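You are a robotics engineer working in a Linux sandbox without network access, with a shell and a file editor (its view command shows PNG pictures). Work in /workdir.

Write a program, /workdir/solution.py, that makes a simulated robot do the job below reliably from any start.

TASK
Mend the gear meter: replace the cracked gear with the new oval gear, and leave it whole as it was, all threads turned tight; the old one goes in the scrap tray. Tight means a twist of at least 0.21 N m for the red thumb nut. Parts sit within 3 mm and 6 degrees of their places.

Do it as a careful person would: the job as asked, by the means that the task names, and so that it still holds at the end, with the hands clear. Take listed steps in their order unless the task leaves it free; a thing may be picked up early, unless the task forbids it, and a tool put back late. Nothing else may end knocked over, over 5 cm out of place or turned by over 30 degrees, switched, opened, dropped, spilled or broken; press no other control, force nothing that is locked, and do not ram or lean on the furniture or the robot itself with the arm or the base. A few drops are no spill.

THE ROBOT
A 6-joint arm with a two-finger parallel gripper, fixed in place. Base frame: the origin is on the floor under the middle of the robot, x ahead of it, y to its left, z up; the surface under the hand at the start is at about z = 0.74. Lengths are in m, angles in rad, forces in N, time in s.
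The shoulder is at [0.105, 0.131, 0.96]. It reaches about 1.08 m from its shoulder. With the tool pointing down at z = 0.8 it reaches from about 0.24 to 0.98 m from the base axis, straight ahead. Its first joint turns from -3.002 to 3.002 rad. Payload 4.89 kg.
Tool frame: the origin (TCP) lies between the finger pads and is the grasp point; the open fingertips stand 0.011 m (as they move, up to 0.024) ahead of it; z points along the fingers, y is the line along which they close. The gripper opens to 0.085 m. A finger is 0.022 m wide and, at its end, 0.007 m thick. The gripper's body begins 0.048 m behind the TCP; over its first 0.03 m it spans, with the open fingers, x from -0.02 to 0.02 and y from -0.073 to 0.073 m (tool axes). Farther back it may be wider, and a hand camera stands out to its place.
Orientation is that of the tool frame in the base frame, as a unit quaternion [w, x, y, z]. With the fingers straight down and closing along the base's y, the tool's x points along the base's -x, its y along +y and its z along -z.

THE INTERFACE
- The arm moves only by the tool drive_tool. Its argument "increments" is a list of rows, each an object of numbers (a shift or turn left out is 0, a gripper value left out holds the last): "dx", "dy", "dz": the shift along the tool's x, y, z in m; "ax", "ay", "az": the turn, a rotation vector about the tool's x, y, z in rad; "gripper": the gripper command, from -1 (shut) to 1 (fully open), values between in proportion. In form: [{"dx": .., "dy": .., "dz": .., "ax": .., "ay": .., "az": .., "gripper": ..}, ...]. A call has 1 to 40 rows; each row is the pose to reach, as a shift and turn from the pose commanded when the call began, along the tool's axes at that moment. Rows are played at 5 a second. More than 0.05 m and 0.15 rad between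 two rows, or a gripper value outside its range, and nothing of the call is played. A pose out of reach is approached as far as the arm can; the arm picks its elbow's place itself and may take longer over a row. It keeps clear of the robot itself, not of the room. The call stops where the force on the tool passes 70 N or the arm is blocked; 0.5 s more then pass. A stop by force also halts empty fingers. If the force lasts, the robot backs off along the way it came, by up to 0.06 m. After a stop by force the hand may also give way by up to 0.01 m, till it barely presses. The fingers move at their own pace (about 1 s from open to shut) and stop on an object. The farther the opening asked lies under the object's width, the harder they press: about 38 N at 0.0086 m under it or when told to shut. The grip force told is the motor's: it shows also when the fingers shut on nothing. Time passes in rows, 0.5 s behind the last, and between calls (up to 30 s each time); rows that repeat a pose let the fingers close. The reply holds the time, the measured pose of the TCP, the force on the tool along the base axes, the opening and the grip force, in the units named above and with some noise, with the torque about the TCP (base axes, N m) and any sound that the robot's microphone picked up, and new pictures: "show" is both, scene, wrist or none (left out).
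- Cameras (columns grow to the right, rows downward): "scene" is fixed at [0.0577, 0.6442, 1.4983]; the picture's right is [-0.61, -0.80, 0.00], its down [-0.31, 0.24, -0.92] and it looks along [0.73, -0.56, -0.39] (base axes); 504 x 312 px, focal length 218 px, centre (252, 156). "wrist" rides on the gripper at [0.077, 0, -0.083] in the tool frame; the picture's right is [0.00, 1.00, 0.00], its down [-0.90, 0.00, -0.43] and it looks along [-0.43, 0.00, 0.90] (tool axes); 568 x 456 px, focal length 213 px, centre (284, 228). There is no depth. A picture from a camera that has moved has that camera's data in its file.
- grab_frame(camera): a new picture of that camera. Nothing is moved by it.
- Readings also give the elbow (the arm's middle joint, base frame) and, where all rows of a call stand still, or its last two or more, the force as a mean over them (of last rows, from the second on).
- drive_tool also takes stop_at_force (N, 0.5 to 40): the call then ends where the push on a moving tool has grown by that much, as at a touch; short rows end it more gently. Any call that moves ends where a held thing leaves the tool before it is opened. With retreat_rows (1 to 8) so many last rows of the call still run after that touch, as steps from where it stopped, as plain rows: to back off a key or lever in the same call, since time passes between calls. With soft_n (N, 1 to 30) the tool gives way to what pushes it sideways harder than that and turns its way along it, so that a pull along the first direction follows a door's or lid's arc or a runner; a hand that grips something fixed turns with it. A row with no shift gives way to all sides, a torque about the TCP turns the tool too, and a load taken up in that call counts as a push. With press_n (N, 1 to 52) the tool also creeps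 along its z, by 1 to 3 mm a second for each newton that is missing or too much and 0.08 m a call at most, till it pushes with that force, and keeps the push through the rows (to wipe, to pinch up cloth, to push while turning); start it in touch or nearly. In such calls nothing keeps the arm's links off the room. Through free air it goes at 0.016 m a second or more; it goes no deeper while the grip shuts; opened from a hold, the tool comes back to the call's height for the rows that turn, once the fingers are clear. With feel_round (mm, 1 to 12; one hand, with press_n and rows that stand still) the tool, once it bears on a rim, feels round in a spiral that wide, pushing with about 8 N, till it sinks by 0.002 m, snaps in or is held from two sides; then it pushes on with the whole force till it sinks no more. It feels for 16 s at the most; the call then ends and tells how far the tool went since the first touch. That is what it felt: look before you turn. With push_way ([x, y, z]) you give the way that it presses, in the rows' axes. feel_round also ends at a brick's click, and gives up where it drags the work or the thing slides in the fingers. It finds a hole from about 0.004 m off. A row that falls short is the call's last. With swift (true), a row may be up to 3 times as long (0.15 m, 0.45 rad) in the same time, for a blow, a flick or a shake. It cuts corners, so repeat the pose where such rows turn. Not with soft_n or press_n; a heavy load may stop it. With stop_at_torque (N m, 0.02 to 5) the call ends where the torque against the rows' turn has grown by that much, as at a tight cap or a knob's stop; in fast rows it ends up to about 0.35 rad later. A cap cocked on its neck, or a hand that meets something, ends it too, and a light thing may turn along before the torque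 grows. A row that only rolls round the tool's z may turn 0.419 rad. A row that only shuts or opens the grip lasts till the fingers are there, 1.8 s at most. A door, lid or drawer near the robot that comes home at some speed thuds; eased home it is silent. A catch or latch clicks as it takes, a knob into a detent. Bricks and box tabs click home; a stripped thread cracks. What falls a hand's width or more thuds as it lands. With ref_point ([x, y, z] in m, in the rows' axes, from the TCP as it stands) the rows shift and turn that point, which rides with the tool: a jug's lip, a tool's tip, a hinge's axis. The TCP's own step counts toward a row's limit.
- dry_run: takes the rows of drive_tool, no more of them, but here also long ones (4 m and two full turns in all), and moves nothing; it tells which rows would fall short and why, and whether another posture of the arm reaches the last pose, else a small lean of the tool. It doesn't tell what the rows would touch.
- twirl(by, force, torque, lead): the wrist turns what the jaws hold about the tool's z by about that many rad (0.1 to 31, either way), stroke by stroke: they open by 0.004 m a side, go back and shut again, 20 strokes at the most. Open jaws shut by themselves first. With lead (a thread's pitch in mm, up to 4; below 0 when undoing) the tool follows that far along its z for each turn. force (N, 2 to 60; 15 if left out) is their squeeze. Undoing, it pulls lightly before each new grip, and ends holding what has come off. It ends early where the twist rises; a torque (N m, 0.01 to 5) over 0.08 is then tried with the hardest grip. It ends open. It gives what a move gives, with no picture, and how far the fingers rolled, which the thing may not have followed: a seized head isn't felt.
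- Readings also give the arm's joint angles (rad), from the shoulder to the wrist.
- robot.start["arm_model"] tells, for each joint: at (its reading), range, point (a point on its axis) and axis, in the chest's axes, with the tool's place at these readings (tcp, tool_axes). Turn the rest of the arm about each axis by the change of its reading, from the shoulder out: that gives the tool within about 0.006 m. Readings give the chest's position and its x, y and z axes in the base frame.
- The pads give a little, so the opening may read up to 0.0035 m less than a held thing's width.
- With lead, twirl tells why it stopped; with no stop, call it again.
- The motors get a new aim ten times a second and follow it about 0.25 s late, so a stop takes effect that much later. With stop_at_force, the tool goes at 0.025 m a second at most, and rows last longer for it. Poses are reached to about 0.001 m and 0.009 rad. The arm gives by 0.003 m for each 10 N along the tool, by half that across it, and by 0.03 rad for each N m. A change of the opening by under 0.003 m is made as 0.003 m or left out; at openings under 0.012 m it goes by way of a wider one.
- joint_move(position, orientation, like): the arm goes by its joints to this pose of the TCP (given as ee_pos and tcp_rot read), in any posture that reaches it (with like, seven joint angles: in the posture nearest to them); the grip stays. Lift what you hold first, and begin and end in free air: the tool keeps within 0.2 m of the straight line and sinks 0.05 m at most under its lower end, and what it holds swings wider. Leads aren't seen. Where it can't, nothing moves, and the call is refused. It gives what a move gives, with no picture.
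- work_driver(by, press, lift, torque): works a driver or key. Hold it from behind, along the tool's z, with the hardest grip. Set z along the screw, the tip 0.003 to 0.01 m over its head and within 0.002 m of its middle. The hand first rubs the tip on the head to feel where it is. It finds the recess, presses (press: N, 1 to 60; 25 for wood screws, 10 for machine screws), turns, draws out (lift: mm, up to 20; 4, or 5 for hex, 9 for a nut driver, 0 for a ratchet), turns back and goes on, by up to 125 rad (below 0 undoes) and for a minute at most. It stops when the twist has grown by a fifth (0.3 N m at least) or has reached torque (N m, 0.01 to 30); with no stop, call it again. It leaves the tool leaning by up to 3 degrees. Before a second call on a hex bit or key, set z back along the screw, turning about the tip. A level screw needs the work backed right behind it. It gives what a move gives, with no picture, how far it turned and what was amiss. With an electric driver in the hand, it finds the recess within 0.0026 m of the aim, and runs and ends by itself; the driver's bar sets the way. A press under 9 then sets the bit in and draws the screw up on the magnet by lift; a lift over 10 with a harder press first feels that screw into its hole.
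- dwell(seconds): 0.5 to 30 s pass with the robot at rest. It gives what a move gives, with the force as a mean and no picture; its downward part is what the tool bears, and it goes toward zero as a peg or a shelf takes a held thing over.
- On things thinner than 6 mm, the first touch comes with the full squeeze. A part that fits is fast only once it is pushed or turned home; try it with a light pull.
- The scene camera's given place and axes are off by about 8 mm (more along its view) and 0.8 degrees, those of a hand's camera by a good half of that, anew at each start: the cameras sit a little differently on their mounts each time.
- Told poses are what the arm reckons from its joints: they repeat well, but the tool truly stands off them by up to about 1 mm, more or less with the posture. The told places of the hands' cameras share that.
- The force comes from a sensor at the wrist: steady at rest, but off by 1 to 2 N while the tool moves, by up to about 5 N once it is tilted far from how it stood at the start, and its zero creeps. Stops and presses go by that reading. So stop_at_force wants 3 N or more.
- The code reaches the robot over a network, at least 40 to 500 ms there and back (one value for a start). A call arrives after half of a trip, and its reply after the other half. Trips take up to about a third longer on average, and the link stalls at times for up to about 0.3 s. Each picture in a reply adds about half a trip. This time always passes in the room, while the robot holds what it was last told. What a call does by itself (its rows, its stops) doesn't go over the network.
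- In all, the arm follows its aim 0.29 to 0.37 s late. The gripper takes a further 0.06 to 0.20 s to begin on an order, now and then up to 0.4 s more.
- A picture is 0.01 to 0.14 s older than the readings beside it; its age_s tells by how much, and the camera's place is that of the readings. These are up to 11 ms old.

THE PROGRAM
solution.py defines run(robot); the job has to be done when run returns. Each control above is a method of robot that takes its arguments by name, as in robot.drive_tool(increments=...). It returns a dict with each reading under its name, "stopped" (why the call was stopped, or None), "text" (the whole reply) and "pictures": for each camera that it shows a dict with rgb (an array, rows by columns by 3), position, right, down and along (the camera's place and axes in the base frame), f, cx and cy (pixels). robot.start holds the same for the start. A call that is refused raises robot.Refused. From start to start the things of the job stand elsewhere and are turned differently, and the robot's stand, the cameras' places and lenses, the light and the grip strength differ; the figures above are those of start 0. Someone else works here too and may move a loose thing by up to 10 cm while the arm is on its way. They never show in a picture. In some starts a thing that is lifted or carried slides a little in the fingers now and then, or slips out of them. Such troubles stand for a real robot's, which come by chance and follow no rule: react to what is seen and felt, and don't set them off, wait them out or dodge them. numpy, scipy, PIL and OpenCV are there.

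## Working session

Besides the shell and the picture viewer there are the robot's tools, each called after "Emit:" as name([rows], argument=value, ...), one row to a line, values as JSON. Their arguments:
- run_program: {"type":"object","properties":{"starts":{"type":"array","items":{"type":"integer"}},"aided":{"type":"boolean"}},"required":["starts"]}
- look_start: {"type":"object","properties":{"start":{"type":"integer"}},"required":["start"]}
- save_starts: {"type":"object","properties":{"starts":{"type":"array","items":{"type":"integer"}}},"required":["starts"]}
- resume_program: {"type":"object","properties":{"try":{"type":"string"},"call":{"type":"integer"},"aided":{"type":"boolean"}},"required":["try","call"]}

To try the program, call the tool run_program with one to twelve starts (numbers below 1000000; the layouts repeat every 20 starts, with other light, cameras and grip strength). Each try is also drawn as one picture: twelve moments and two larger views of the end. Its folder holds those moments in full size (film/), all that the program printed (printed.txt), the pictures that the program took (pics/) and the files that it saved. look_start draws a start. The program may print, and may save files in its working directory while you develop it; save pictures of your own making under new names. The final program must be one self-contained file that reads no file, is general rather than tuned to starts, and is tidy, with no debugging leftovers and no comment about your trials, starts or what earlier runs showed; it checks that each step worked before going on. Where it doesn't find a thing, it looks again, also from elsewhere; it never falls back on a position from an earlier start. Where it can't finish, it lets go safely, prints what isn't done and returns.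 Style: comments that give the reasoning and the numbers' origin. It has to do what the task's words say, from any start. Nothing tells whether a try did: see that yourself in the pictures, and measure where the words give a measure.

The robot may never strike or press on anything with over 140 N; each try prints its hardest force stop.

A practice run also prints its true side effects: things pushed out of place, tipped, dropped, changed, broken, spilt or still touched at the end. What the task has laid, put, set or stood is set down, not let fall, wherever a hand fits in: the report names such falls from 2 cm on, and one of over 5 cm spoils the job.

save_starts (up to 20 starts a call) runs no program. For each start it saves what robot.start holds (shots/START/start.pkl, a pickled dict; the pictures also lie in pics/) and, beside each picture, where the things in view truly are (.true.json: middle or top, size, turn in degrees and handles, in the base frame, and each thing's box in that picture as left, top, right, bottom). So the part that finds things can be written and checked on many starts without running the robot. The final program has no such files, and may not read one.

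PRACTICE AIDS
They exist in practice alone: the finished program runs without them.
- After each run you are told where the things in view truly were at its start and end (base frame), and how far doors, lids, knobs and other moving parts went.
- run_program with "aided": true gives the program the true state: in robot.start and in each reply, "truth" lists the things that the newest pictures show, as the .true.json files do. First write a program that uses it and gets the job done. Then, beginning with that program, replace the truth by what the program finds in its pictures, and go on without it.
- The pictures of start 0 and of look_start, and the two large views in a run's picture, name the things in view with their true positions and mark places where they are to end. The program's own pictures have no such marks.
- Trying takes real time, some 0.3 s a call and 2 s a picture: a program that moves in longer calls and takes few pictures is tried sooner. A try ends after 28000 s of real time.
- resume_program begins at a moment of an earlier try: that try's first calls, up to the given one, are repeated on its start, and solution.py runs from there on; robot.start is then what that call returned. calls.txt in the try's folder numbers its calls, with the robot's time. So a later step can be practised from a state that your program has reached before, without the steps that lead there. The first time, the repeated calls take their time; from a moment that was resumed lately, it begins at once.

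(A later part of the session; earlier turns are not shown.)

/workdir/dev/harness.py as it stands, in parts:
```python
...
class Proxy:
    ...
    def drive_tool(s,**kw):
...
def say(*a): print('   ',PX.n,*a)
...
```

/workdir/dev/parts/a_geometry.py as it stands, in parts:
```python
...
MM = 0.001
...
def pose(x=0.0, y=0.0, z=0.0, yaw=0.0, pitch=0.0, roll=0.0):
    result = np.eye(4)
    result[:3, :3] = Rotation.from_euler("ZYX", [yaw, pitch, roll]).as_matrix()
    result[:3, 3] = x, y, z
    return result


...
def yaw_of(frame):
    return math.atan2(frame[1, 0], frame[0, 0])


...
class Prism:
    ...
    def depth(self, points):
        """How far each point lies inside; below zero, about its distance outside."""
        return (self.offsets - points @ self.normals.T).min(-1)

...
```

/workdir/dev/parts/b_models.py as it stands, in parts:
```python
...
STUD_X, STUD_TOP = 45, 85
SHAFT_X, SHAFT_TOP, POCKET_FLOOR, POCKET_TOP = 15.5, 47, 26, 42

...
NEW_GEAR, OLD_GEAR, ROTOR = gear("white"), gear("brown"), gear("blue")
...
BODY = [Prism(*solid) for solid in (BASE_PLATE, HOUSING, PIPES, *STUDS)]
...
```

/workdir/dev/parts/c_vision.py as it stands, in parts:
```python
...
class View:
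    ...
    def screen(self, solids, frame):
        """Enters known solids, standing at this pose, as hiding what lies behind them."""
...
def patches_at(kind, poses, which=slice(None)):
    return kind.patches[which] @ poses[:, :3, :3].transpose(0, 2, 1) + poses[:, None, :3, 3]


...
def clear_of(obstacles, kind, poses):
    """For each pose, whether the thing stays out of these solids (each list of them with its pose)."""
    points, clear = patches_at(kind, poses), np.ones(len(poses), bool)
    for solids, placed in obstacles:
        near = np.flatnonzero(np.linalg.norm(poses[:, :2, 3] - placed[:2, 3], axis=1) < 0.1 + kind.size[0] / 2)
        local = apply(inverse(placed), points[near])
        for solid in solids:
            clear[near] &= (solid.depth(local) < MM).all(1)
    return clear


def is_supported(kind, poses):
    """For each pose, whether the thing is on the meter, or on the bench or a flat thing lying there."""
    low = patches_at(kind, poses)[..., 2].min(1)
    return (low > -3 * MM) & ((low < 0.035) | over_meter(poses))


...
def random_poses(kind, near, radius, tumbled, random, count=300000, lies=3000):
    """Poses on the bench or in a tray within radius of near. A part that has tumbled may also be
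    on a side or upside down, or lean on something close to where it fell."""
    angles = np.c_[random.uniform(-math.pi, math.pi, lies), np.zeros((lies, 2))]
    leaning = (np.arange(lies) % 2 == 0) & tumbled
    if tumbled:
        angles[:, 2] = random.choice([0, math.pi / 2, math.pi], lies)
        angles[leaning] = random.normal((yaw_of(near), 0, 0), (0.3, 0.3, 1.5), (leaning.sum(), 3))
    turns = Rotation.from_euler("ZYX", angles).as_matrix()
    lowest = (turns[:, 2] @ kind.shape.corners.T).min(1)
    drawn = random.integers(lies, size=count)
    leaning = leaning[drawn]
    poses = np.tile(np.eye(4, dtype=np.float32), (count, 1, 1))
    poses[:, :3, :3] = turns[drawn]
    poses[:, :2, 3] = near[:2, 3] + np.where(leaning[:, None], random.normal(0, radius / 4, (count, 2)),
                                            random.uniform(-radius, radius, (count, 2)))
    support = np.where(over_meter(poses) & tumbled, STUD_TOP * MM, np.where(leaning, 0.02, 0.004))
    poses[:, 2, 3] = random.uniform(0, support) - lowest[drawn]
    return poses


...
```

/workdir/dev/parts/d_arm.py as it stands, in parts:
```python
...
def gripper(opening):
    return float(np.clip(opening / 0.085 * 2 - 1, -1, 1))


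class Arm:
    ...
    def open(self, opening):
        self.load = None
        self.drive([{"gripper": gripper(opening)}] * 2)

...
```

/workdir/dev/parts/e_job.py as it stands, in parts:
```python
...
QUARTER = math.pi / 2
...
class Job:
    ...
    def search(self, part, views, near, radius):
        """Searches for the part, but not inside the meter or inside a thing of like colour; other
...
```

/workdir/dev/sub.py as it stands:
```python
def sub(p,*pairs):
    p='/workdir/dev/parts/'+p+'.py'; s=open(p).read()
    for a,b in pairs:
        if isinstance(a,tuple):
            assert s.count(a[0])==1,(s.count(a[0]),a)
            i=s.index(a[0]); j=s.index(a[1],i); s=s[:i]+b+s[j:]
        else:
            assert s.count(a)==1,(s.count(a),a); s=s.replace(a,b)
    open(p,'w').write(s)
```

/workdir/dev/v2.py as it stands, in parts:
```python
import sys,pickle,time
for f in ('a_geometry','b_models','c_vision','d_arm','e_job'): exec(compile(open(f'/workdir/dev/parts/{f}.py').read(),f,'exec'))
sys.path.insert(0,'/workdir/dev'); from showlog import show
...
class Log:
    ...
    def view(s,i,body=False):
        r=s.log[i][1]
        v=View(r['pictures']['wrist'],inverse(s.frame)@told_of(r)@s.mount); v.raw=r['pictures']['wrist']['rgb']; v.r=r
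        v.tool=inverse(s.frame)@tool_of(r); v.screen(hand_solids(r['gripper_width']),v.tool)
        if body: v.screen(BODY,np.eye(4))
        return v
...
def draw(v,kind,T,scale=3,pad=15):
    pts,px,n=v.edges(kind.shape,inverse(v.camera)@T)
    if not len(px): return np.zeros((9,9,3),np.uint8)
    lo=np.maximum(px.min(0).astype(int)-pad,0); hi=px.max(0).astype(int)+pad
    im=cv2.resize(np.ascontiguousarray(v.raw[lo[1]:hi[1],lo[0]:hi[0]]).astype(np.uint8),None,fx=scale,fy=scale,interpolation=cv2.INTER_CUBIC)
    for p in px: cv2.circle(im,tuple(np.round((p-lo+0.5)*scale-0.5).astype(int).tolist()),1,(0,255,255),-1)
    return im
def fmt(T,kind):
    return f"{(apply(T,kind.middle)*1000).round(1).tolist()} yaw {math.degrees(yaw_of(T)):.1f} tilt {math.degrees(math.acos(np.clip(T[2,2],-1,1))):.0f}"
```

View /tmp/o.png

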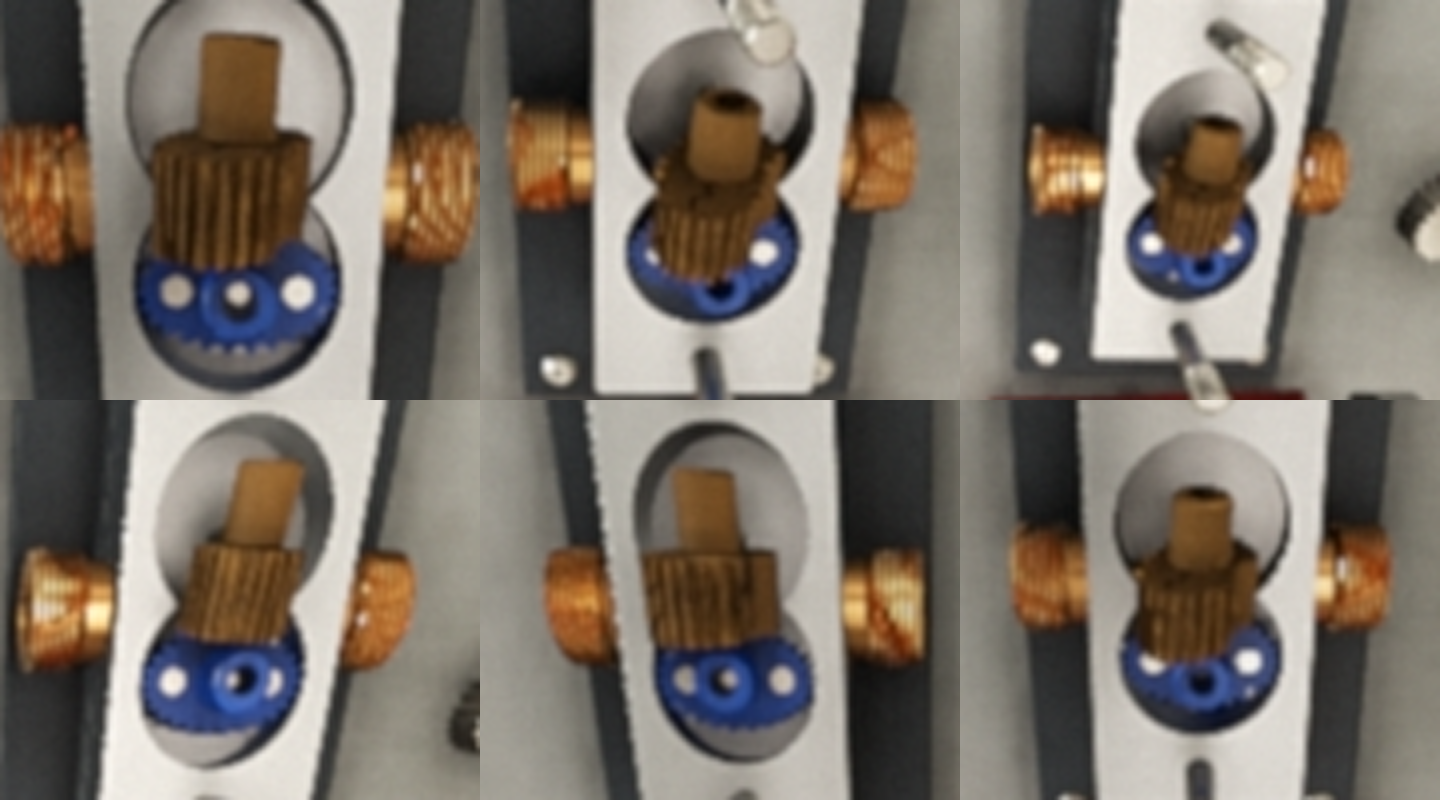

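```bash
cd /workdir && cat > /tmp/e.py <<'E'
exec(open('/workdir/dev/sub.py').read())
sub('c_vision',
('''    """For each pose, whether the thing stays out of these solids (each list of them with its pose)."""
    points, clear = patches_at(kind, poses), np.ones(len(poses), bool)
''','''    """For each pose, whether the thing stays out of these solids (each list of them with its pose).
    The housing is modelled as a block, so its two pockets are excepted."""
    points, clear = patches_at(kind, poses), np.ones(len(poses), bool)
    in_pocket = ((np.hypot(np.abs(points[..., 0]) - SHAFT_X * MM, points[..., 1]) < POCKET_RADIUS * MM)
                 & (np.abs(points[..., 2] / MM - (POCKET_FLOOR + POCKET_TOP) / 2) < (POCKET_TOP - POCKET_FLOOR) / 2))
'''),
('''            clear[near] &= (solid.depth(local) < MM).all(1)''','''            clear[near] &= ((solid.depth(local) < MM) | in_pocket[near]).all(1)'''),
('''        angles[leaning] = random.normal((yaw_of(near), 0, 0), (0.3, 0.3, 1.5), (leaning.sum(), 3))''',
'''        across = 0.3 if kind.plate else 1.0  # a long plate tips mainly about its length
        angles[leaning] = random.normal((yaw_of(near), 0, 0), (across, across, 1.5), (leaning.sum(), 3))'''))
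sub('b_models',('SHAFT_X, SHAFT_TOP, POCKET_FLOOR, POCKET_TOP = 15.5, 47, 26, 42','SHAFT_X, SHAFT_TOP = 15.5, 47\nPOCKET_RADIUS, POCKET_FLOOR, POCKET_TOP = 19.5, 26, 42'))
E
python3 /tmp/e.py; cat > /tmp/a.py <<'E'
exec(open('/workdir/dev/v2.py').read())
L=Log('025_start510')
rot=pose(15.5*MM,0,26*MM,QUARTER)
obst=[(BODY,np.eye(4)),(ROTOR.shape.solids,rot)]
items=[]
for idx in ((77,78,79,80),(84,85,86,87),(93,94,95,96)):
    vs=[L.view(i,True) for i in idx]
    for v in vs: v.screen(ROTOR.shape.solids,rot)
    poss=lambda p: clear_of(obst,OLD_GEAR,p)&is_supported(OLD_GEAR,p)
    for rad in (0.16,0.04):
        t=time.time()
        s=search(OLD_GEAR,vs,pose(-15.5*MM,0,0.026),rad,True,poss)
        print(idx,rad,fmt(s.pose,OLD_GEAR),round(s.match,2),round(s.colour,2),round(s.evidence/len(OLD_GEAR.shape.points)/4,3),s.pose[:3,2],round(time.time()-t,1))
    items+=[(str(i),cv2.resize(draw(v,OLD_GEAR,s.pose,4),(300,300))) for i,v in zip(idx,vs)]
from PIL import Image
Image.fromarray(np.vstack([np.hstack([im for _,im in items[k:k+4]]) for k in (0,4,8)])).save('/tmp/o.png')
E
python3 /tmp/a.py
```

```text
(77, 78, 79, 80) 0.16 [-9.2, -1.0, 51.6] yaw -73.5 tilt 82 0.66 1.0 0.094 [-0.99  0.03  0.14] 2.1
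(77, 78, 79, 80) 0.04 [-9.3, -1.0, 51.7] yaw -73.5 tilt 82 0.67 1.0 0.095 [-0.99  0.03  0.14] 2.5
(84, 85, 86, 87) 0.16 [-9.2, -0.9, 50.9] yaw -72.0 tilt 81 0.68 1.0 0.096 [-0.99  0.03  0.16] 1.9
(84, 85, 86, 87) 0.04 [-9.2, -1.0, 50.9] yaw -71.9 tilt 81 0.68 1.0 0.097 [-0.99  0.03  0.16] 2.4
(93, 94, 95, 96) 0.16 [-9.2, -1.1, 51.3] yaw 107.4 tilt 81 0.69 1.0 0.099 [-0.99  0.04  0.15] 1.9
(93, 94, 95, 96) 0.04 [-9.2, -1.1, 51.3] yaw -72.6 tilt 81 0.68 1.0 0.097 [-0.99  0.04  0.15] 2.4
```

View /tmp/o.png

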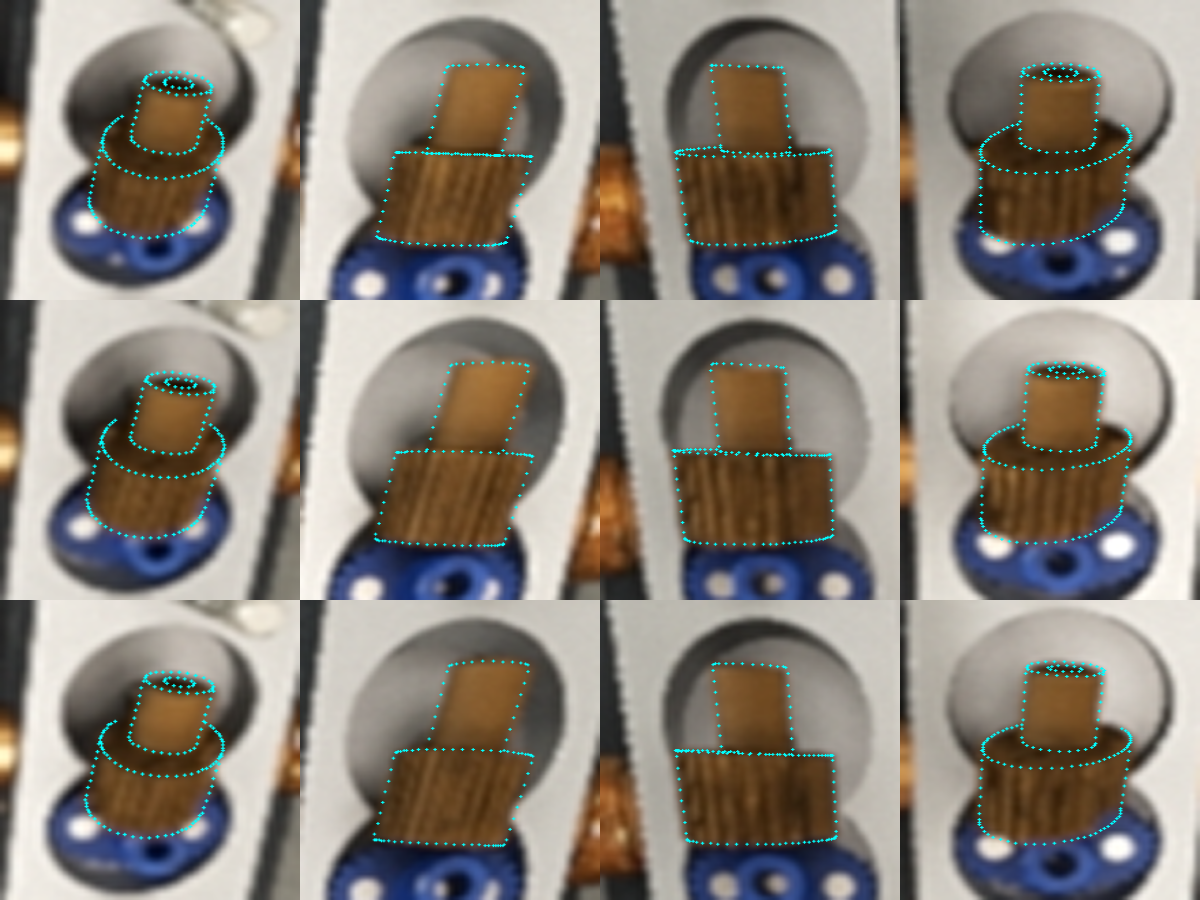

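```bash
cd /workdir && cat dev/inj2.py; cat dev/build.py; cat dev/brief.sh; ls dev
```

```text
state={'n':{}}
PROB=0.6
def hook(kw,names):
    job=P.job; part=next((p for p in job.parts if p.held is not None),None)
    if part is None or part.kind is NUT or not job.arm.load or names[:2]!=['move','carry']: return
    rows=kw['increments']; lift=abs(rows[-1].get('dx',0))+abs(rows[-1].get('dy',0))<0.01
    key=(part.name,'thread_on' in names)
    if state['n'].get(key) or rng.random()>(0.1 if lift else PROB): return
    state['n'][key]=1; k=max(1,int(len(rows)*rng.random()))
    P.r.drive_tool(increments=rows[:k]); P.r.drive_tool(increments=[{'gripper':gripper(job.arm.opening+0.012)}]*3)
    say('INJECT',part.name)
    return {'increments':[{'gripper':-1}]*2}
P.hook=hook
def skip(s,nut): pass
Job.tighten=skip
import sys
src=''.join(open(f'/workdir/dev/parts/{f}.py').read() for f in ('a_geometry','b_models','c_vision','d_arm','e_job'))
if len(sys.argv)>1:
    code=open(sys.argv[1]).read() if sys.argv[1]!='dev' else ''
    src+=open('/workdir/dev/harness.py').read().replace('%CFG%',repr({'code':code}))
open('/workdir/solution.py','w').write(src); compile(src,'solution.py','exec'); print(len(src.split('\n')),'lines')
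#!/bin/bash
date
for s in /workdir/runs/$1_*; do echo "== $(basename $s)"; grep -v '^done\| search \| seated \| laid \| pull \| cal ' $s/out.txt | grep -v 'INJECT\|left the fingers\|heard: thud\|out of reach' | cut -c1-${2:-170}; done
aided.py
base.py
brief.sh
build.py
colours.py
drops.py
harness.py
held.py
inj.py
inj2.py
mont.py
parts
showlog.py
sub.py
v2.py
vis.py
vis0.py
```

```bash
cd /workdir && cat > dev/inj3.py <<'E'
state={'n':{}}
def hook(kw,names):
    job=P.job; part=next((p for p in job.parts if p.held is not None),None)
    if part is None or part not in (job.old,job.new) or not job.arm.load or names[:2]!=['move','carry']: return
    rows=kw['increments']; lift=abs(rows[-1].get('dx',0))+abs(rows[-1].get('dy',0))<0.01
    key=(part.name,'thread_on' in names)
    if state['n'].get(key,0)>=2 or lift: return
    if part is job.new and 'thread_on' not in names: return
    state['n'][key]=state['n'].get(key,0)+1
    share=rng.random()*0.35 if part is job.old else 0.65+0.36*rng.random()
    k=max(1,min(len(rows),int(len(rows)*share)+1))
    P.r.drive_tool(increments=rows[:k]); P.r.drive_tool(increments=[{'gripper':gripper(job.arm.opening+0.012)}]*3)
    say('INJECT',part.name)
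    return {'increments':[{'gripper':-1}]*2}
P.hook=hook
def skip(s,nut): pass
Job.tighten=skip
_steps=Job.steps
Job.steps=lambda s: list(_steps(s))[:9]
E
python3 dev/build.py dev/inj3.py
```

```text
1523 lines
```

Emit:
run_program(starts=[610,601,603,604,606,612,615,618], aided=true)

```text
start 610: the program ran to its end; ended at 1085 s after 418 calls; force stops 0; side effects: none; picture: runs/026_start610/film.png
truly, at the start (base frame, m): sealing plate middle [0.77, -0.16, 0.786], turned -90.0 degrees; bearing cover middle [0.77, -0.16, 0.797], turned -90.0 degrees; counter head middle [0.77, -0.16, 0.814], turned -90.0 degrees; red thumb nut middle [0.77, -0.115, 0.818], turned -90.0 degrees; red thumb nut middle [0.77, -0.205, 0.818], turned -90.0 degrees; scrap tray top [0.774, -0.303, 0.744], turned 2.0 degrees; spanner middle [0.51, -0.005, 0.744], turned -87.0 degrees; green spares tray middle [0.82, 0.045, 0.745], turned -90.0 degrees
truly, at the end (base frame, m): oval gear middle [0.77, -0.144, 0.781], turned 90.0 degrees; magnet rotor middle [0.77, -0.175, 0.781], turned 0.0 degrees; sealing plate middle [0.77, -0.16, 0.786], turned -90.0 degrees; bearing cover middle [0.634, -0.294, 0.747], turned -90.0 degrees; counter head middle [0.644, -0.024, 0.75], turned -90.0 degrees; red thumb nut middle [0.563, -0.126, 0.748], turned -34.0 degrees; red thumb nut middle [0.563, -0.194, 0.748], turned -53.0 degrees; cracked gear middle [0.774, -0.303, 0.759], turned 4.0 degrees; scrap tray top [0.774, -0.303, 0.744], turned 2.0 degrees; scrap tray middle [0.774, -0.303, 0.751], turned 2.0 degrees; green spares tray middle [0.82, 0.045, 0.745], turned -90.0 degrees; gear meter leaflet middle [1.041, -0.23, 0.873], turned -97.0 degrees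; spanner middle [0.51, -0.005, 0.744], turned -87.0 degrees

start 601: the program ran to its end; ended at 680 s after 282 calls; force stops 0; side effects: none; picture: runs/026_start601/film.png
truly, at the start (base frame, m): oval gear middle [0.585, 0.055, 0.755], turned -89.0 degrees; sealing plate middle [0.72, -0.06, 0.786], turned -90.0 degrees; bearing cover middle [0.72, -0.06, 0.797], turned -90.0 degrees; counter head middle [0.72, -0.06, 0.814], turned -90.0 degrees; red thumb nut middle [0.72, -0.015, 0.818], turned -90.0 degrees; red thumb nut middle [0.72, -0.105, 0.818], turned -90.0 degrees; scrap tray top [0.77, -0.275, 0.744], turned -90.0 degrees; red lead middle [0.651, -0.492, 0.743]
truly, at the end (base frame, m): oval gear middle [0.72, -0.045, 0.781], turned -92.0 degrees; magnet rotor middle [0.72, -0.075, 0.781], turned 0.0 degrees; sealing plate middle [0.72, -0.06, 0.786], turned -90.0 degrees; bearing cover middle [0.594, -0.194, 0.747], turned -90.0 degrees; counter head middle [0.594, 0.159, 0.75], turned -90.0 degrees; red thumb nut middle [0.514, -0.024, 0.748], turned 0.0 degrees; red thumb nut middle [0.514, -0.094, 0.748], turned -1.0 degrees; cracked gear middle [0.771, -0.277, 0.755], turned -1.0 degrees; scrap tray top [0.771, -0.278, 0.744], turned -90.0 degrees; gear meter leaflet middle [0.957, -0.167, 0.873], turned -88.0 degrees; scrap tray middle [0.771, -0.278, 0.751], turned -90.0 degrees; green spares tray middle [0.77, 0.145, 0.745], turned -90.0 degrees; spanner middle [0.46, 0.095, 0.744], turned -87.0 degrees

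start 603: the program ran to its end; ended at 817 s after 318 calls; force stops 0; side effects: none; picture: runs/026_start603/film.png
truly, at the start (base frame, m): oval gear middle [0.648, -0.001, 0.755], turned -127.0 degrees; sealing plate middle [0.77, -0.06, 0.786], turned -90.0 degrees; bearing cover middle [0.77, -0.06, 0.797], turned -90.0 degrees; counter head middle [0.77, -0.06, 0.814], turned -90.0 degrees; red thumb nut middle [0.77, -0.015, 0.818], turned -90.0 degrees; red thumb nut middle [0.77, -0.105, 0.818], turned -90.0 degrees; scrap tray top [0.82, -0.275, 0.744], turned -90.0 degrees; spanner middle [0.51, 0.095, 0.744], turned -87.0 degrees; green spares tray middle [0.82, 0.145, 0.745], turned -90.0 degrees
truly, at the end (base frame, m): oval gear middle [0.77, -0.044, 0.781], turned -88.0 degrees; magnet rotor middle [0.77, -0.075, 0.781], turned 0.0 degrees; sealing plate middle [0.77, -0.06, 0.786], turned -90.0 degrees; bearing cover middle [0.645, -0.23, 0.747], turned -90.0 degrees; counter head middle [0.644, 0.096, 0.75], turned -90.0 degrees; red thumb nut middle [0.564, -0.024, 0.748], turned -26.0 degrees; red thumb nut middle [0.564, -0.094, 0.748], turned -65.0 degrees; cracked gear middle [0.82, -0.275, 0.755], turned 0.0 degrees; scrap tray top [0.82, -0.275, 0.744], turned -90.0 degrees; gear meter leaflet middle [1.002, -0.076, 0.873], turned -87.0 degrees; scrap tray middle [0.82, -0.275, 0.751], turned -90.0 degrees; green spares tray middle [0.82, 0.145, 0.745], turned -90.0 degrees; spanner middle [0.51, 0.095, 0.744], turned -87.0 degrees

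start 604: the program ran to its end; ended at 805 s after 324 calls; force stops 0; side effects: none; picture: runs/026_start604/film.png
truly, at the start (base frame, m): oval gear middle [0.707, -0.036, 0.755], turned 116.0 degrees; sealing plate middle [0.62, -0.11, 0.786], turned -90.0 degrees; bearing cover middle [0.62, -0.11, 0.797], turned -90.0 degrees; counter head middle [0.62, -0.11, 0.814], turned -90.0 degrees; red thumb nut middle [0.62, -0.065, 0.818], turned -90.0 degrees; red thumb nut middle [0.62, -0.155, 0.818], turned -90.0 degrees; scrap tray top [0.67, -0.325, 0.744], turned -90.0 degrees; scrap tray middle [0.67, -0.325, 0.751], turned -90.0 degrees
truly, at the end (base frame, m): oval gear middle [0.62, -0.095, 0.781], turned 90.0 degrees; magnet rotor middle [0.62, -0.125, 0.781], turned 0.0 degrees; sealing plate middle [0.62, -0.11, 0.786], turned -90.0 degrees; bearing cover middle [0.495, -0.244, 0.747], turned -90.0 degrees; counter head middle [0.494, 0.026, 0.75], turned -90.0 degrees; red thumb nut middle [0.415, -0.074, 0.748], turned -62.0 degrees; red thumb nut middle [0.414, -0.144, 0.748], turned -41.0 degrees; cracked gear middle [0.669, -0.324, 0.755], turned 180.0 degrees; scrap tray top [0.67, -0.325, 0.744], turned -90.0 degrees; scrap tray middle [0.67, -0.325, 0.751], turned -90.0 degrees; green spares tray middle [0.67, 0.095, 0.745], turned -90.0 degrees; gear meter leaflet middle [0.891, -0.08, 0.873], turned -89.0 degrees; spanner middle [0.36, 0.045, 0.744], turned -87.0 degrees

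start 606: the program ran to its end; ended at 1096 s after 481 calls; force stops 0; side effects: none; picture: runs/026_start606/film.png
truly, at the start (base frame, m): oval gear middle [0.835, -0.095, 0.755], turned 43.0 degrees; sealing plate middle [0.72, -0.06, 0.786], turned -90.0 degrees; bearing cover middle [0.72, -0.06, 0.797], turned -90.0 degrees; counter head middle [0.72, -0.06, 0.814], turned -90.0 degrees; red thumb nut middle [0.72, -0.015, 0.818], turned -90.0 degrees; red thumb nut middle [0.72, -0.105, 0.818], turned -90.0 degrees; scrap tray top [0.77, -0.275, 0.744], turned -90.0 degrees; red lead middle [0.651, -0.492, 0.743]
truly, at the end (base frame, m): oval gear middle [0.72, -0.044, 0.781], turned 87.0 degrees; magnet rotor middle [0.72, -0.075, 0.781], turned 0.0 degrees; sealing plate middle [0.72, -0.06, 0.786], turned -90.0 degrees; bearing cover middle [0.595, -0.194, 0.747], turned -90.0 degrees; counter head middle [0.595, 0.076, 0.75], turned -90.0 degrees; red thumb nut middle [0.514, -0.024, 0.748], turned -18.0 degrees; red thumb nut middle [0.515, -0.093, 0.748], turned -17.0 degrees; cracked gear middle [0.768, -0.277, 0.759], turned 93.0 degrees; scrap tray top [0.767, -0.277, 0.744], turned -88.0 degrees; scrap tray middle [0.767, -0.277, 0.751], turned -88.0 degrees; green spares tray middle [0.77, 0.145, 0.745], turned -90.0 degrees; gear meter leaflet middle [0.999, -0.087, 0.873], turned -97.0 degrees; spanner middle [0.46, 0.095, 0.744], turned -87.0 degrees

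start 612: the program ran to its end; ended at 726 s after 289 calls; force stops 0; side effects: none; picture: runs/026_start612/film.png
truly, at the start (base frame, m): oval gear middle [0.528, 0.056, 0.755], turned 128.0 degrees; sealing plate middle [0.67, 0.04, 0.786], turned -90.0 degrees; bearing cover middle [0.67, 0.04, 0.797], turned -90.0 degrees; counter head middle [0.67, 0.04, 0.814], turned -90.0 degrees; red thumb nut middle [0.67, 0.085, 0.818], turned -90.0 degrees; red thumb nut middle [0.67, -0.005, 0.818], turned -90.0 degrees; scrap tray top [0.72, -0.175, 0.744], turned -90.0 degrees; spanner middle [0.41, 0.195, 0.744], turned -87.0 degrees; scrap tray middle [0.72, -0.175, 0.751], turned -90.0 degrees
truly, at the end (base frame, m): oval gear middle [0.67, 0.056, 0.781], turned 87.0 degrees; magnet rotor middle [0.67, 0.025, 0.781], turned 0.0 degrees; sealing plate middle [0.67, 0.04, 0.786], turned -90.0 degrees; bearing cover middle [0.544, -0.172, 0.747], turned -90.0 degrees; counter head middle [0.544, 0.176, 0.75], turned -90.0 degrees; red thumb nut middle [0.464, 0.077, 0.748], turned -30.0 degrees; red thumb nut middle [0.464, 0.006, 0.748], turned -43.0 degrees; cracked gear middle [0.719, -0.174, 0.759], turned -90.0 degrees; scrap tray top [0.72, -0.175, 0.744], turned -90.0 degrees; gear meter leaflet middle [0.907, 0.128, 0.873], turned -99.0 degrees; scrap tray middle [0.72, -0.175, 0.751], turned -90.0 degrees; green spares tray middle [0.72, 0.245, 0.745], turned -90.0 degrees; spanner middle [0.41, 0.195, 0.744], turned -87.0 degrees

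start 615: the program ran to its end; ended at 1236 s after 506 calls; force stops 0; side effects: none; picture: runs/026_start615/film.png
truly, at the start (base frame, m): oval gear middle [0.668, 0.017, 0.755], turned 73.0 degrees; sealing plate middle [0.77, 0.04, 0.786], turned -90.0 degrees; bearing cover middle [0.77, 0.04, 0.797], turned -90.0 degrees; counter head middle [0.77, 0.04, 0.814], turned -90.0 degrees; red thumb nut middle [0.77, 0.085, 0.818], turned -90.0 degrees; scrap tray top [0.82, -0.175, 0.744], turned -90.0 degrees; spanner middle [0.51, 0.195, 0.744], turned -87.0 degrees
truly, at the end (base frame, m): oval gear middle [0.77, 0.055, 0.781], turned 89.0 degrees; magnet rotor middle [0.77, 0.024, 0.781], turned 0.0 degrees; sealing plate middle [0.77, 0.04, 0.786], turned -90.0 degrees; bearing cover middle [0.644, -0.094, 0.747], turned -90.0 degrees; counter head middle [0.644, 0.252, 0.75], turned -90.0 degrees; red thumb nut middle [0.564, 0.076, 0.748], turned -16.0 degrees; red thumb nut middle [0.564, 0.006, 0.748], turned -13.0 degrees; cracked gear middle [0.816, -0.176, 0.759], turned 91.0 degrees; scrap tray top [0.82, -0.176, 0.744], turned -90.0 degrees; gear meter leaflet middle [1.023, 0.07, 0.873], turned -92.0 degrees; scrap tray middle [0.82, -0.176, 0.751], turned -90.0 degrees; green spares tray middle [0.82, 0.245, 0.745], turned -90.0 degrees; spanner middle [0.51, 0.195, 0.744], turned -87.0 degrees

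start 618: the program ran to its end; ended at 784 s after 289 calls; force stops 0; side effects: none; picture: runs/026_start618/film.png
truly, at the start (base frame, m): oval gear middle [0.569, 0.04, 0.755], turned 106.0 degrees; sealing plate middle [0.67, -0.06, 0.786], turned -90.0 degrees; bearing cover middle [0.67, -0.06, 0.797], turned -90.0 degrees; counter head middle [0.67, -0.06, 0.814], turned -90.0 degrees; red thumb nut middle [0.67, -0.015, 0.818], turned -90.0 degrees; red thumb nut middle [0.67, -0.105, 0.818], turned -90.0 degrees; scrap tray top [0.72, -0.275, 0.744], turned -90.0 degrees; spanner middle [0.41, 0.095, 0.744], turned -87.0 degrees; green spares tray middle [0.72, 0.145, 0.745], turned -90.0 degrees; scrap tray middle [0.72, -0.275, 0.751], turned -90.0 degrees; gear meter leaflet middle [0.952, -0.057, 0.873], turned -87.0 degrees
truly, at the end (base frame, m): oval gear middle [0.67, -0.045, 0.781], turned 92.0 degrees; magnet rotor middle [0.67, -0.076, 0.781], turned 0.0 degrees; sealing plate middle [0.67, -0.06, 0.786], turned -90.0 degrees; bearing cover middle [0.544, -0.194, 0.747], turned -90.0 degrees; counter head middle [0.543, 0.142, 0.75], turned -90.0 degrees; red thumb nut middle [0.464, -0.026, 0.748], turned -42.0 degrees; red thumb nut middle [0.463, -0.094, 0.748], turned -45.0 degrees; cracked gear middle [0.721, -0.276, 0.755], turned -180.0 degrees; scrap tray top [0.72, -0.276, 0.744], turned -90.0 degrees; scrap tray middle [0.72, -0.276, 0.751], turned -90.0 degrees; green spares tray middle [0.72, 0.145, 0.745], turned -90.0 degrees; gear meter leaflet middle [0.952, -0.057, 0.873], turned -87.0 degrees; spanner middle [0.41, 0.095, 0.744], turned -87.0 degrees
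```

```bash
cd /workdir && dev/brief.sh 026 | uniq -c; grep -c INJECT runs/026*/out.txt
```

```text
      1 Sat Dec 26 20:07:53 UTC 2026
      1 == 026_start601
      1     165 LOST cracked gear [99.9, 25.7, 114.3] yaw 0.0 tilt 0
      1     186 LOST cracked gear [159.5, 36.3, 110.4] yaw 79.2 tilt 90
      1     239 LOST new gear [-15.3, 0.0, 114.6] yaw -0.1 tilt 0
      1 END 276 680.0
      1 == 026_start603
      1     171 LOST cracked gear [23.7, 8.6, 115.1] yaw -0.0 tilt 0
      1     200 LOST cracked gear [123.9, 70.0, 110.9] yaw -67.9 tilt 89
      1 cracked gear: the fingers met something; looking again
      1     226 LOST cracked gear [81.1, 115.8, 10.5] yaw 90.7 tilt 90
      1     272 LOST new gear [-15.5, 0.2, 114.3] yaw 0.1 tilt 0
      1 END 312 816.9
      1 == 026_start604
      1     166 LOST cracked gear [23.1, 8.3, 114.7] yaw 0.0 tilt 0
      1     195 LOST cracked gear [81.8, 87.3, 110.4] yaw -43.6 tilt 90
      1 cracked gear: the fingers had no room, so it was drawn out; looking again
      1     221 LOST cracked gear [63.6, 40.7, 18.0] yaw -76.3 tilt 91
      1     268 LOST new gear [-15.8, 0.0, 114.2] yaw 0.0 tilt 0
      1 END 318 805.1
      1 == 026_start606
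      1     164 LOST cracked gear [61.7, 16.2, 114.3] yaw -0.4 tilt 0
      1     194 LOST cracked gear [185.9, 28.9, 110.4] yaw 89.2 tilt 90
      1     238 LOST new gear [-0.6, 33.7, 113.9] yaw 39.4 tilt 0
      1 new gear: the fingers met something; looking again
      1     267 LOST new gear [38.2, 156.4, 12.2] yaw 87.0 tilt 91
      1     291 LOST new gear [116.8, 72.3, 110.8] yaw 132.3 tilt 91
      1 new gear: it has been moved; looking again
      1     340 LOST new gear [339.9, -229.5, 11.7] yaw -90.2 tilt 91
      1     413 LOST new gear [16.9, -21.0, 113.4] yaw 7.9 tilt 0
      1 END 473 1096.0
      1 == 026_start610
      1     170 LOST cracked gear [13.6, 1.3, 115.0] yaw -15.4 tilt 0
      1     191 LOST cracked gear [39.0, 1.4, 114.7] yaw 151.0 tilt 1
      1     239 LOST new gear [-5.6, 30.3, 114.4] yaw 38.9 tilt 0
      1     316 LOST new gear [50.1, -41.3, 113.3] yaw 15.0 tilt 0
      1 new gear: it won't go on as it is held; taking it afresh
      1     332 LOST new gear [50.1, -42.0, 112.9] yaw 14.2 tilt 0
      1 new gear: it won't go on as it is held; taking it afresh
      1     350 LOST new gear [3.9, -109.6, 114.2] yaw -40.6 tilt 0
      1 END 410 1085.2
      1 == 026_start612
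      1     165 LOST cracked gear [22.1, 8.3, 114.0] yaw -0.5 tilt 0
      1     190 LOST cracked gear [80.5, 77.5, 114.8] yaw 154.7 tilt 0
      1     234 LOST new gear [-14.6, 0.4, 114.7] yaw -0.2 tilt 0
      1 END 283 726.4
      1 == 026_start615
      1     148 LOST sealing plate [71.9, -121.4, 102.5] yaw 0.2 tilt 1
      1 sealing plate: the fingers met something; looking again
      1     175 LOST sealing plate [33.2, -103.0, 11.1] yaw -10.2 tilt 7
      1 sealing plate: the fingers met something; looking again
      1     196 LOST sealing plate [33.1, -103.0, 11.0] yaw -10.3 tilt 7
      1     217 LOST sealing plate [32.9, -103.5, 56.2] yaw -10.3 tilt 8
      1     282 LOST cracked gear [100.1, 25.0, 114.2] yaw 0.0 tilt 1
      1     303 LOST cracked gear [142.3, 33.1, 114.5] yaw -178.9 tilt 0
      1     351 LOST new gear [-16.1, -0.3, 115.1] yaw 0.1 tilt 1
      1     355 UNSEATED new gear [-0.7, 1.4, 4.3, -0.0, 0.0, -42.3] m0.36 c0.64
      1     435 LOST new gear [124.8, -154.8, 114.4] yaw 53.6 tilt 0
      1 END 498 1236.1
      1 == 026_start618
      1     169 LOST cracked gear [61.4, 16.6, 114.2] yaw -0.1 tilt 1
      1     192 LOST cracked gear [158.3, 34.1, 111.3] yaw 77.7 tilt 86
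      1     245 LOST new gear [-15.5, 0.3, 115.0] yaw 0.2 tilt 0
      1 END 283 783.8
runs/026_start601/out.txt:3
runs/026_start603/out.txt:3
runs/026_start604/out.txt:3
runs/026_start606/out.txt:4
runs/026_start610/out.txt:4
runs/026_start612/out.txt:3
runs/026_start615/out.txt:4
runs/026_start618/out.txt:3
```

```bash
cd /workdir && sed -n '/put the cracked/,$p' runs/026_start610/out.txt | cut -c1-150; sed -n '305,356p' runs/026_start610/trace.txt | cut -c1-150
```

```text
done: put the cracked gear in the scrap tray
    230 search white 2  [19.1, 102.8, 16.2] yaw 132.4 tilt 0 m0.76 c0.98 e0.127
    236 INJECT new gear
new gear: it left the fingers; looking again
    239 LOST new gear [-5.6, 30.3, 114.4] yaw 38.9 tilt 0
    247 search white 4 T [-15.8, 156.3, 11.4] yaw -119.4 tilt 89 m0.80 c0.95 e0.138
    255 search white 4 T [-16.0, 156.1, 11.3] yaw -119.5 tilt 91 m0.84 c0.85 e0.160
    275 laid new gear False [346.3, -230.2, 11.0] yaw 90.3 tilt 90
    285 search white 4 T [345.3, -230.3, 11.2] yaw 90.2 tilt 91 m0.80 c0.94 e0.141
    298 laid new gear False [346.2, -230.4, 16.5] yaw 83.0 tilt 5
    307 search white 4 T [345.6, -230.8, 15.3] yaw 81.7 tilt 1 m0.74 c0.92 e0.136
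    313 INJECT new gear
new gear: it left the fingers; looking again
    316 LOST new gear [50.1, -41.3, 113.3] yaw 15.0 tilt 0
    324 search white 4 T [50.3, -41.5, 23.7] yaw 14.6 tilt 0 m0.78 c0.92 e0.151
new gear: it won't go on as it is held; taking it afresh
new gear: it left the fingers; looking again
    332 LOST new gear [50.1, -42.0, 112.9] yaw 14.2 tilt 0
    340 search white 4 T [49.7, -42.5, 24.3] yaw 9.7 tilt 0 m0.78 c0.94 e0.149
new gear: it won't go on as it is held; taking it afresh
    348 text ['heard: thud']
new gear: it left the fingers; looking again
    350 LOST new gear [3.9, -109.6, 114.2] yaw -40.6 tilt 0
    358 search white 4 T [20.8, -85.9, 15.8] yaw -32.7 tilt 1 m0.75 c0.98 e0.140
    376 seated new gear [-0.4, -0.4, 1.1, 0.0, -0.0, -11.6] m0.65 c0.70
    380 seated magnet rotor [0.0, -0.4, -0.9, 0.0, -0.0, -44.7] m0.70 c1.00
    384 seated new gear [-0.1, -0.4, 0.5, 0.0, -0.0, -10.5] m0.67 c0.71
done: fit the new gear
    390 search green 2  [133.8, -238.6, 5.0] yaw 0.2 tilt 0 m0.78 c1.00 e0.214
    409 seated sealing plate [-0.1, -0.3, 0.5, 16.8, -17.1, -4.3] m0.82 c1.00
done: put back the sealing plate
END 410 1085.2
305 859 look<look_from<views_of<look_at [442.6, -180.6, 187.3] h-0 t0 F[1.4, 0.4, -1.2] w85.1  PIC67
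306 861 move<travel<look_from<views_of [383.4, -231.1, 157.3] h0 t0 F[0.8, -0.5, 0.0] w85.1 
307 862 look<look_from<views_of<look_at [383.4, -231.1, 157.1] h0 t0 F[0.7, -0.2, -0.1] w85.1  PIC68
308 868 move<travel<take<pick_up [345.7, -230.4, 125.0] h82 t0 F[1.1, -0.5, -0.3] w25.3 
309 869 move<travel<take<pick_up [345.9, -230.6, 65.3] h82 t0 F[1.1, -0.7, 0.2] w25.3 
310 870 look<take<pick_up<bring [345.9, -230.7, 65.4] h82 t0 F[0.9, -0.6, 0.3] w25.3  PIC69
311 874 feel<take<pick_up<bring [345.4, -231.4, 42.5] h82 t0 F[0.7, -0.6, 0.0] w25.3 
312 876 close_on<take<pick_up<bring [345.3, -231.4, 42.5] h82 t0 F[0.6, 0.0, -0.3] w12.8 
313 878 move<carry<thread_on<deliver [345.2, -231.5, 140.9] h82 t0 F[0.5, -0.3, -1.3] w12.8 
314 885 move<carry<thread_on<deliver [49.5, -41.6, 140.3] h15 t0 F[0.4, -0.5, -1.0] w0.0 
315 887 open<let_go<bring<put_on [49.5, -41.6, 140.3] h15 t0 F[0.4, -0.9, -1.0] w12.0 
316 892 feel<let_go<bring<put_on [49.2, -41.4, 175.1] h15 t0 F[0.7, -1.2, -0.8] w12.0 
317 893 move<travel<look_from<views_of [47.4, -101.3, 187.4] h0 t0 F[0.9, -0.7, -0.7] w84.8 
318 894 look<look_from<views_of<look_at [47.3, -101.2, 187.2] h0 t0 F[0.7, -0.5, -0.7] w84.8  PIC70
319 896 move<travel<look_from<views_of [157.2, -112.3, 186.3] h-0 t0 F[0.2, 0.1, -0.7] w84.8 
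320 898 look<look_from<views_of<look_at [156.9, -112.1, 186.6] h-0 t0 F[0.3, 0.1, -0.4] w84.8  PIC71
321 900 move<travel<look_from<views_of [147.5, 8.4, 187.4] h-0 t0 F[0.6, 0.1, -0.5] w84.8 
322 901 look<look_from<views_of<look_at [147.5, 8.4, 187.3] h-0 t0 F[0.5, -0.2, -0.7] w84.8  PIC72
323 903 move<travel<look_from<views_of [87.3, -41.3, 157.1] h0 t0 F[1.1, -0.8, -0.3] w84.8 
324 904 look<look_from<views_of<look_at [87.4, -41.2, 157.0] h0 t0 F[0.8, -0.2, -0.2] w84.8  PIC73
325 910 move<travel<take<pick_up [49.1, -45.7, 124.3] h74 t0 F[0.4, -0.8, 0.5] w25.3 
326 912 move<travel<take<pick_up [48.7, -46.8, 73.8] h75 t0 F[1.0, -0.1, -0.2] w25.3 
327 913 look<take<pick_up<bring [48.6, -46.8, 73.9] h75 t0 F[0.9, -0.1, -0.2] w25.3  PIC74
328 917 feel<take<pick_up<bring [48.5, -46.3, 50.6] h75 t0 F[1.0, -0.9, 0.2] w25.3 
329 919 close_on<take<pick_up<bring [48.5, -46.2, 50.7] h74 t0 F[1.1, -0.7, -0.4] w12.5 
330 920 move<carry<lay_down<deliver [48.8, -46.7, 139.5] h74 t0 F[0.8, -0.5, -1.3] w0.0 stopped in row 4: the held thing left the tool; th
331 922 open<let_go<bring<put_on [48.7, -46.7, 139.5] h74 t0 F[0.9, -0.5, -0.8] w12.0 
332 927 feel<let_go<bring<put_on [48.7, -46.6, 174.7] h74 t0 F[0.1, -0.2, -0.8] w12.0 
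333 930 move<travel<look_from<views_of [47.4, -101.7, 187.4] h-0 t0 F[0.9, -0.9, -0.5] w85.1 
334 931 look<look_from<views_of<look_at [47.3, -101.7, 187.3] h-0 t0 F[1.1, -0.7, -0.6] w85.1  PIC75
335 933 move<travel<look_from<views_of [157.0, -112.1, 186.8] h-0 t1 F[0.5, -0.2, -0.5] w85.1 
336 934 look<look_from<views_of<look_at [156.9, -112.0, 186.8] h-0 t0 F[0.7, -0.1, -0.7] w85.1  PIC76
337 937 move<travel<look_from<views_of [146.9, 7.7, 187.2] h0 t0 F[0.9, -0.7, -1.2] w85.1 
338 938 look<look_from<views_of<look_at [147.0, 7.6, 187.1] h-0 t0 F[1.0, -0.7, -1.0] w85.1  PIC77
339 940 move<travel<look_from<views_of [86.9, -42.1, 157.2] h0 t0 F[0.8, -0.8, -0.6] w85.1 
340 941 look<look_from<views_of<look_at [87.0, -42.0, 157.0] h0 t0 F[0.8, -0.5, -0.8] w85.1  PIC78
341 947 move<travel<take<pick_up [48.4, -47.4, 125.3] h70 t0 F[1.4, -1.1, -0.4] w25.3 
342 949 move<travel<take<pick_up [47.7, -47.1, 73.6] h70 t0 F[0.7, -0.1, 0.0] w25.3 
343 950 move<travel<take<pick_up [47.5, -47.1, 74.9] h69 t0 F[1.0, -0.3, -0.6] w25.3 
344 952 look<take<pick_up<bring [47.5, -47.1, 74.8] h69 t0 F[1.2, -0.1, -0.6] w25.3  PIC79
345 956 feel<take<pick_up<bring [48.5, -47.4, 51.1] h69 t0 F[0.3, -0.6, -0.4] w25.3 
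346 957 close_on<take<pick_up<bring [48.5, -47.4, 51.3] h70 t0 F[0.2, -0.2, -0.4] w12.5 
347 959 move<carry<lay_down<deliver [48.4, -47.5, 141.0] h70 t0 F[0.8, 0.0, -1.3] w12.5 
348 961 move<carry<lay_down<deliver [-0.8, -111.2, 141.2] h20 t0 F[0.6, -1.2, -1.1] w0.0 stopped in row 7: the held thing left the tool; th
349 963 open<let_go<bring<put_on [-0.9, -111.3, 141.2] h20 t0 F[0.5, -1.1, -1.1] w12.0 
350 968 feel<let_go<bring<put_on [-0.9, -111.5, 176.5] h20 t0 F[-0.2, 0.2, -0.6] w12.0 
351 970 move<travel<look_from<views_of [0.7, -169.7, 187.2] h0 t0 F[0.7, -0.8, -0.4] w85.1 
352 971 look<look_from<views_of<look_at [0.7, -169.5, 187.1] h0 t0 F[0.6, -0.6, -0.4] w85.1  PIC80
353 973 move<travel<look_from<views_of [111.0, -180.0, 186.3] h0 t0 F[1.0, 0.3, -0.2] w85.1 
354 974 look<look_from<views_of<look_at [111.0, -180.0, 186.5] h0 t0 F[0.9, 0.3, -0.3] w85.1  PIC81
355 976 move<travel<look_from<views_of [101.7, -59.4, 186.8] h-0 t0 F[0.1, 0.2, -0.9] w85.1 
356 978 look<look_from<views_of<look_at [101.8, -59.6, 187.0] h-0 t0 F[0.3, 0.0, -0.9] w85.1  PIC82
```

```bash
cd /workdir && python3 dev/build.py && (python3 -m pyflakes solution.py || true); awk 'length>120{print FILENAME": "FNR": "length}' solution.py; python3 - <<'E'
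import ast,re
src=open('/workdir/solution.py').read()
t=ast.parse(src)
names=set()
for n in ast.walk(t):
    if isinstance(n,(ast.FunctionDef,ast.ClassDef)): names.add(n.name)
    if isinstance(n,ast.Name) and isinstance(n.ctx,ast.Store): names.add(n.id)
    if isinstance(n,ast.Attribute) and isinstance(n.ctx,ast.Store): names.add(n.attr)
    if isinstance(n,ast.arg): names.add(n.arg)
for n in sorted(names):
    if len(re.findall(r'\b'+re.escape(n)+r'\b',src))<2: print('once',n)
# unused locals / args per function
for f in ast.walk(t):
    if isinstance(f,ast.FunctionDef):
        st={n.id for n in ast.walk(f) if isinstance(n,ast.Name) and isinstance(n.ctx,ast.Store)}|{a.arg for a in f.args.args}
        ld={n.id for n in ast.walk(f) if isinstance(n,ast.Name) and isinstance(n.ctx,ast.Load)}
        u=st-ld-{'_','self'}
        if u: print(f.name,u)
E
grep -n -i 'start\b\|trial\|debug\|earlier\|TODO' solution.py
```

```text
1468 lines
solution.py: 1136: 122
once run
lower {'part'}
384:    frame; the values start at zero and are expected to be about as large as spread.
515:        trials = np.repeat(poses[kept], 40, axis=0)
516:        jitter = random.normal(size=(len(trials), 6)) * scale * step * (random.random((len(trials), 6)) < 0.6)
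517:        middles = trials[:, :3, :3] @ kind.middle + trials[:, :3, 3] + jitter[:, :3]
518:        trials[:, :3, :3] = trials[:, :3, :3] @ Rotation.from_rotvec(jitter[:, 3:]).as_matrix()
519:        trials[:, :3, 3] = middles - trials[:, :3, :3] @ kind.middle
520:        poses, scores = np.r_[poses[kept], trials], np.r_[scores[kept], score(trials)]
550:    start = least_squares(misfit, np.zeros(9), loss="soft_l1").x * spread
551:    values = start + fit(METER.shape, views, lambda view, more: place(view, start + more), spread,
588:        self.robot, self.reply = robot, robot.start
628:        start = self.tool
629:        swing = self.wrist_angle(goal)[0] - self.wrist_angle(start)[0]
630:        rest = untwist(inverse(start) @ pose(yaw=-swing) @ goal)[3:]
631:        shift = goal[:3, 3] - start[:3, 3]
635:            waypoint = pose(yaw=swing * share) @ start @ twist(np.r_[0, 0, 0, rest * share])
636:            waypoint[:3, 3] = start[:3, 3] + shift * share
724:NUT_SEAT, NUT_LOOSE = 70 * MM, 77.8 * MM  # the nut's foot when tight, and resting on the thread's start
840:        was from the start: trays, plugs and the leaflet share those colours."""
1072:    def clearance(self, start, end):
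1074:        line = np.linspace(start[:2, 3], end[:2, 3], 30)
python3.13: No module named pyflakes
```

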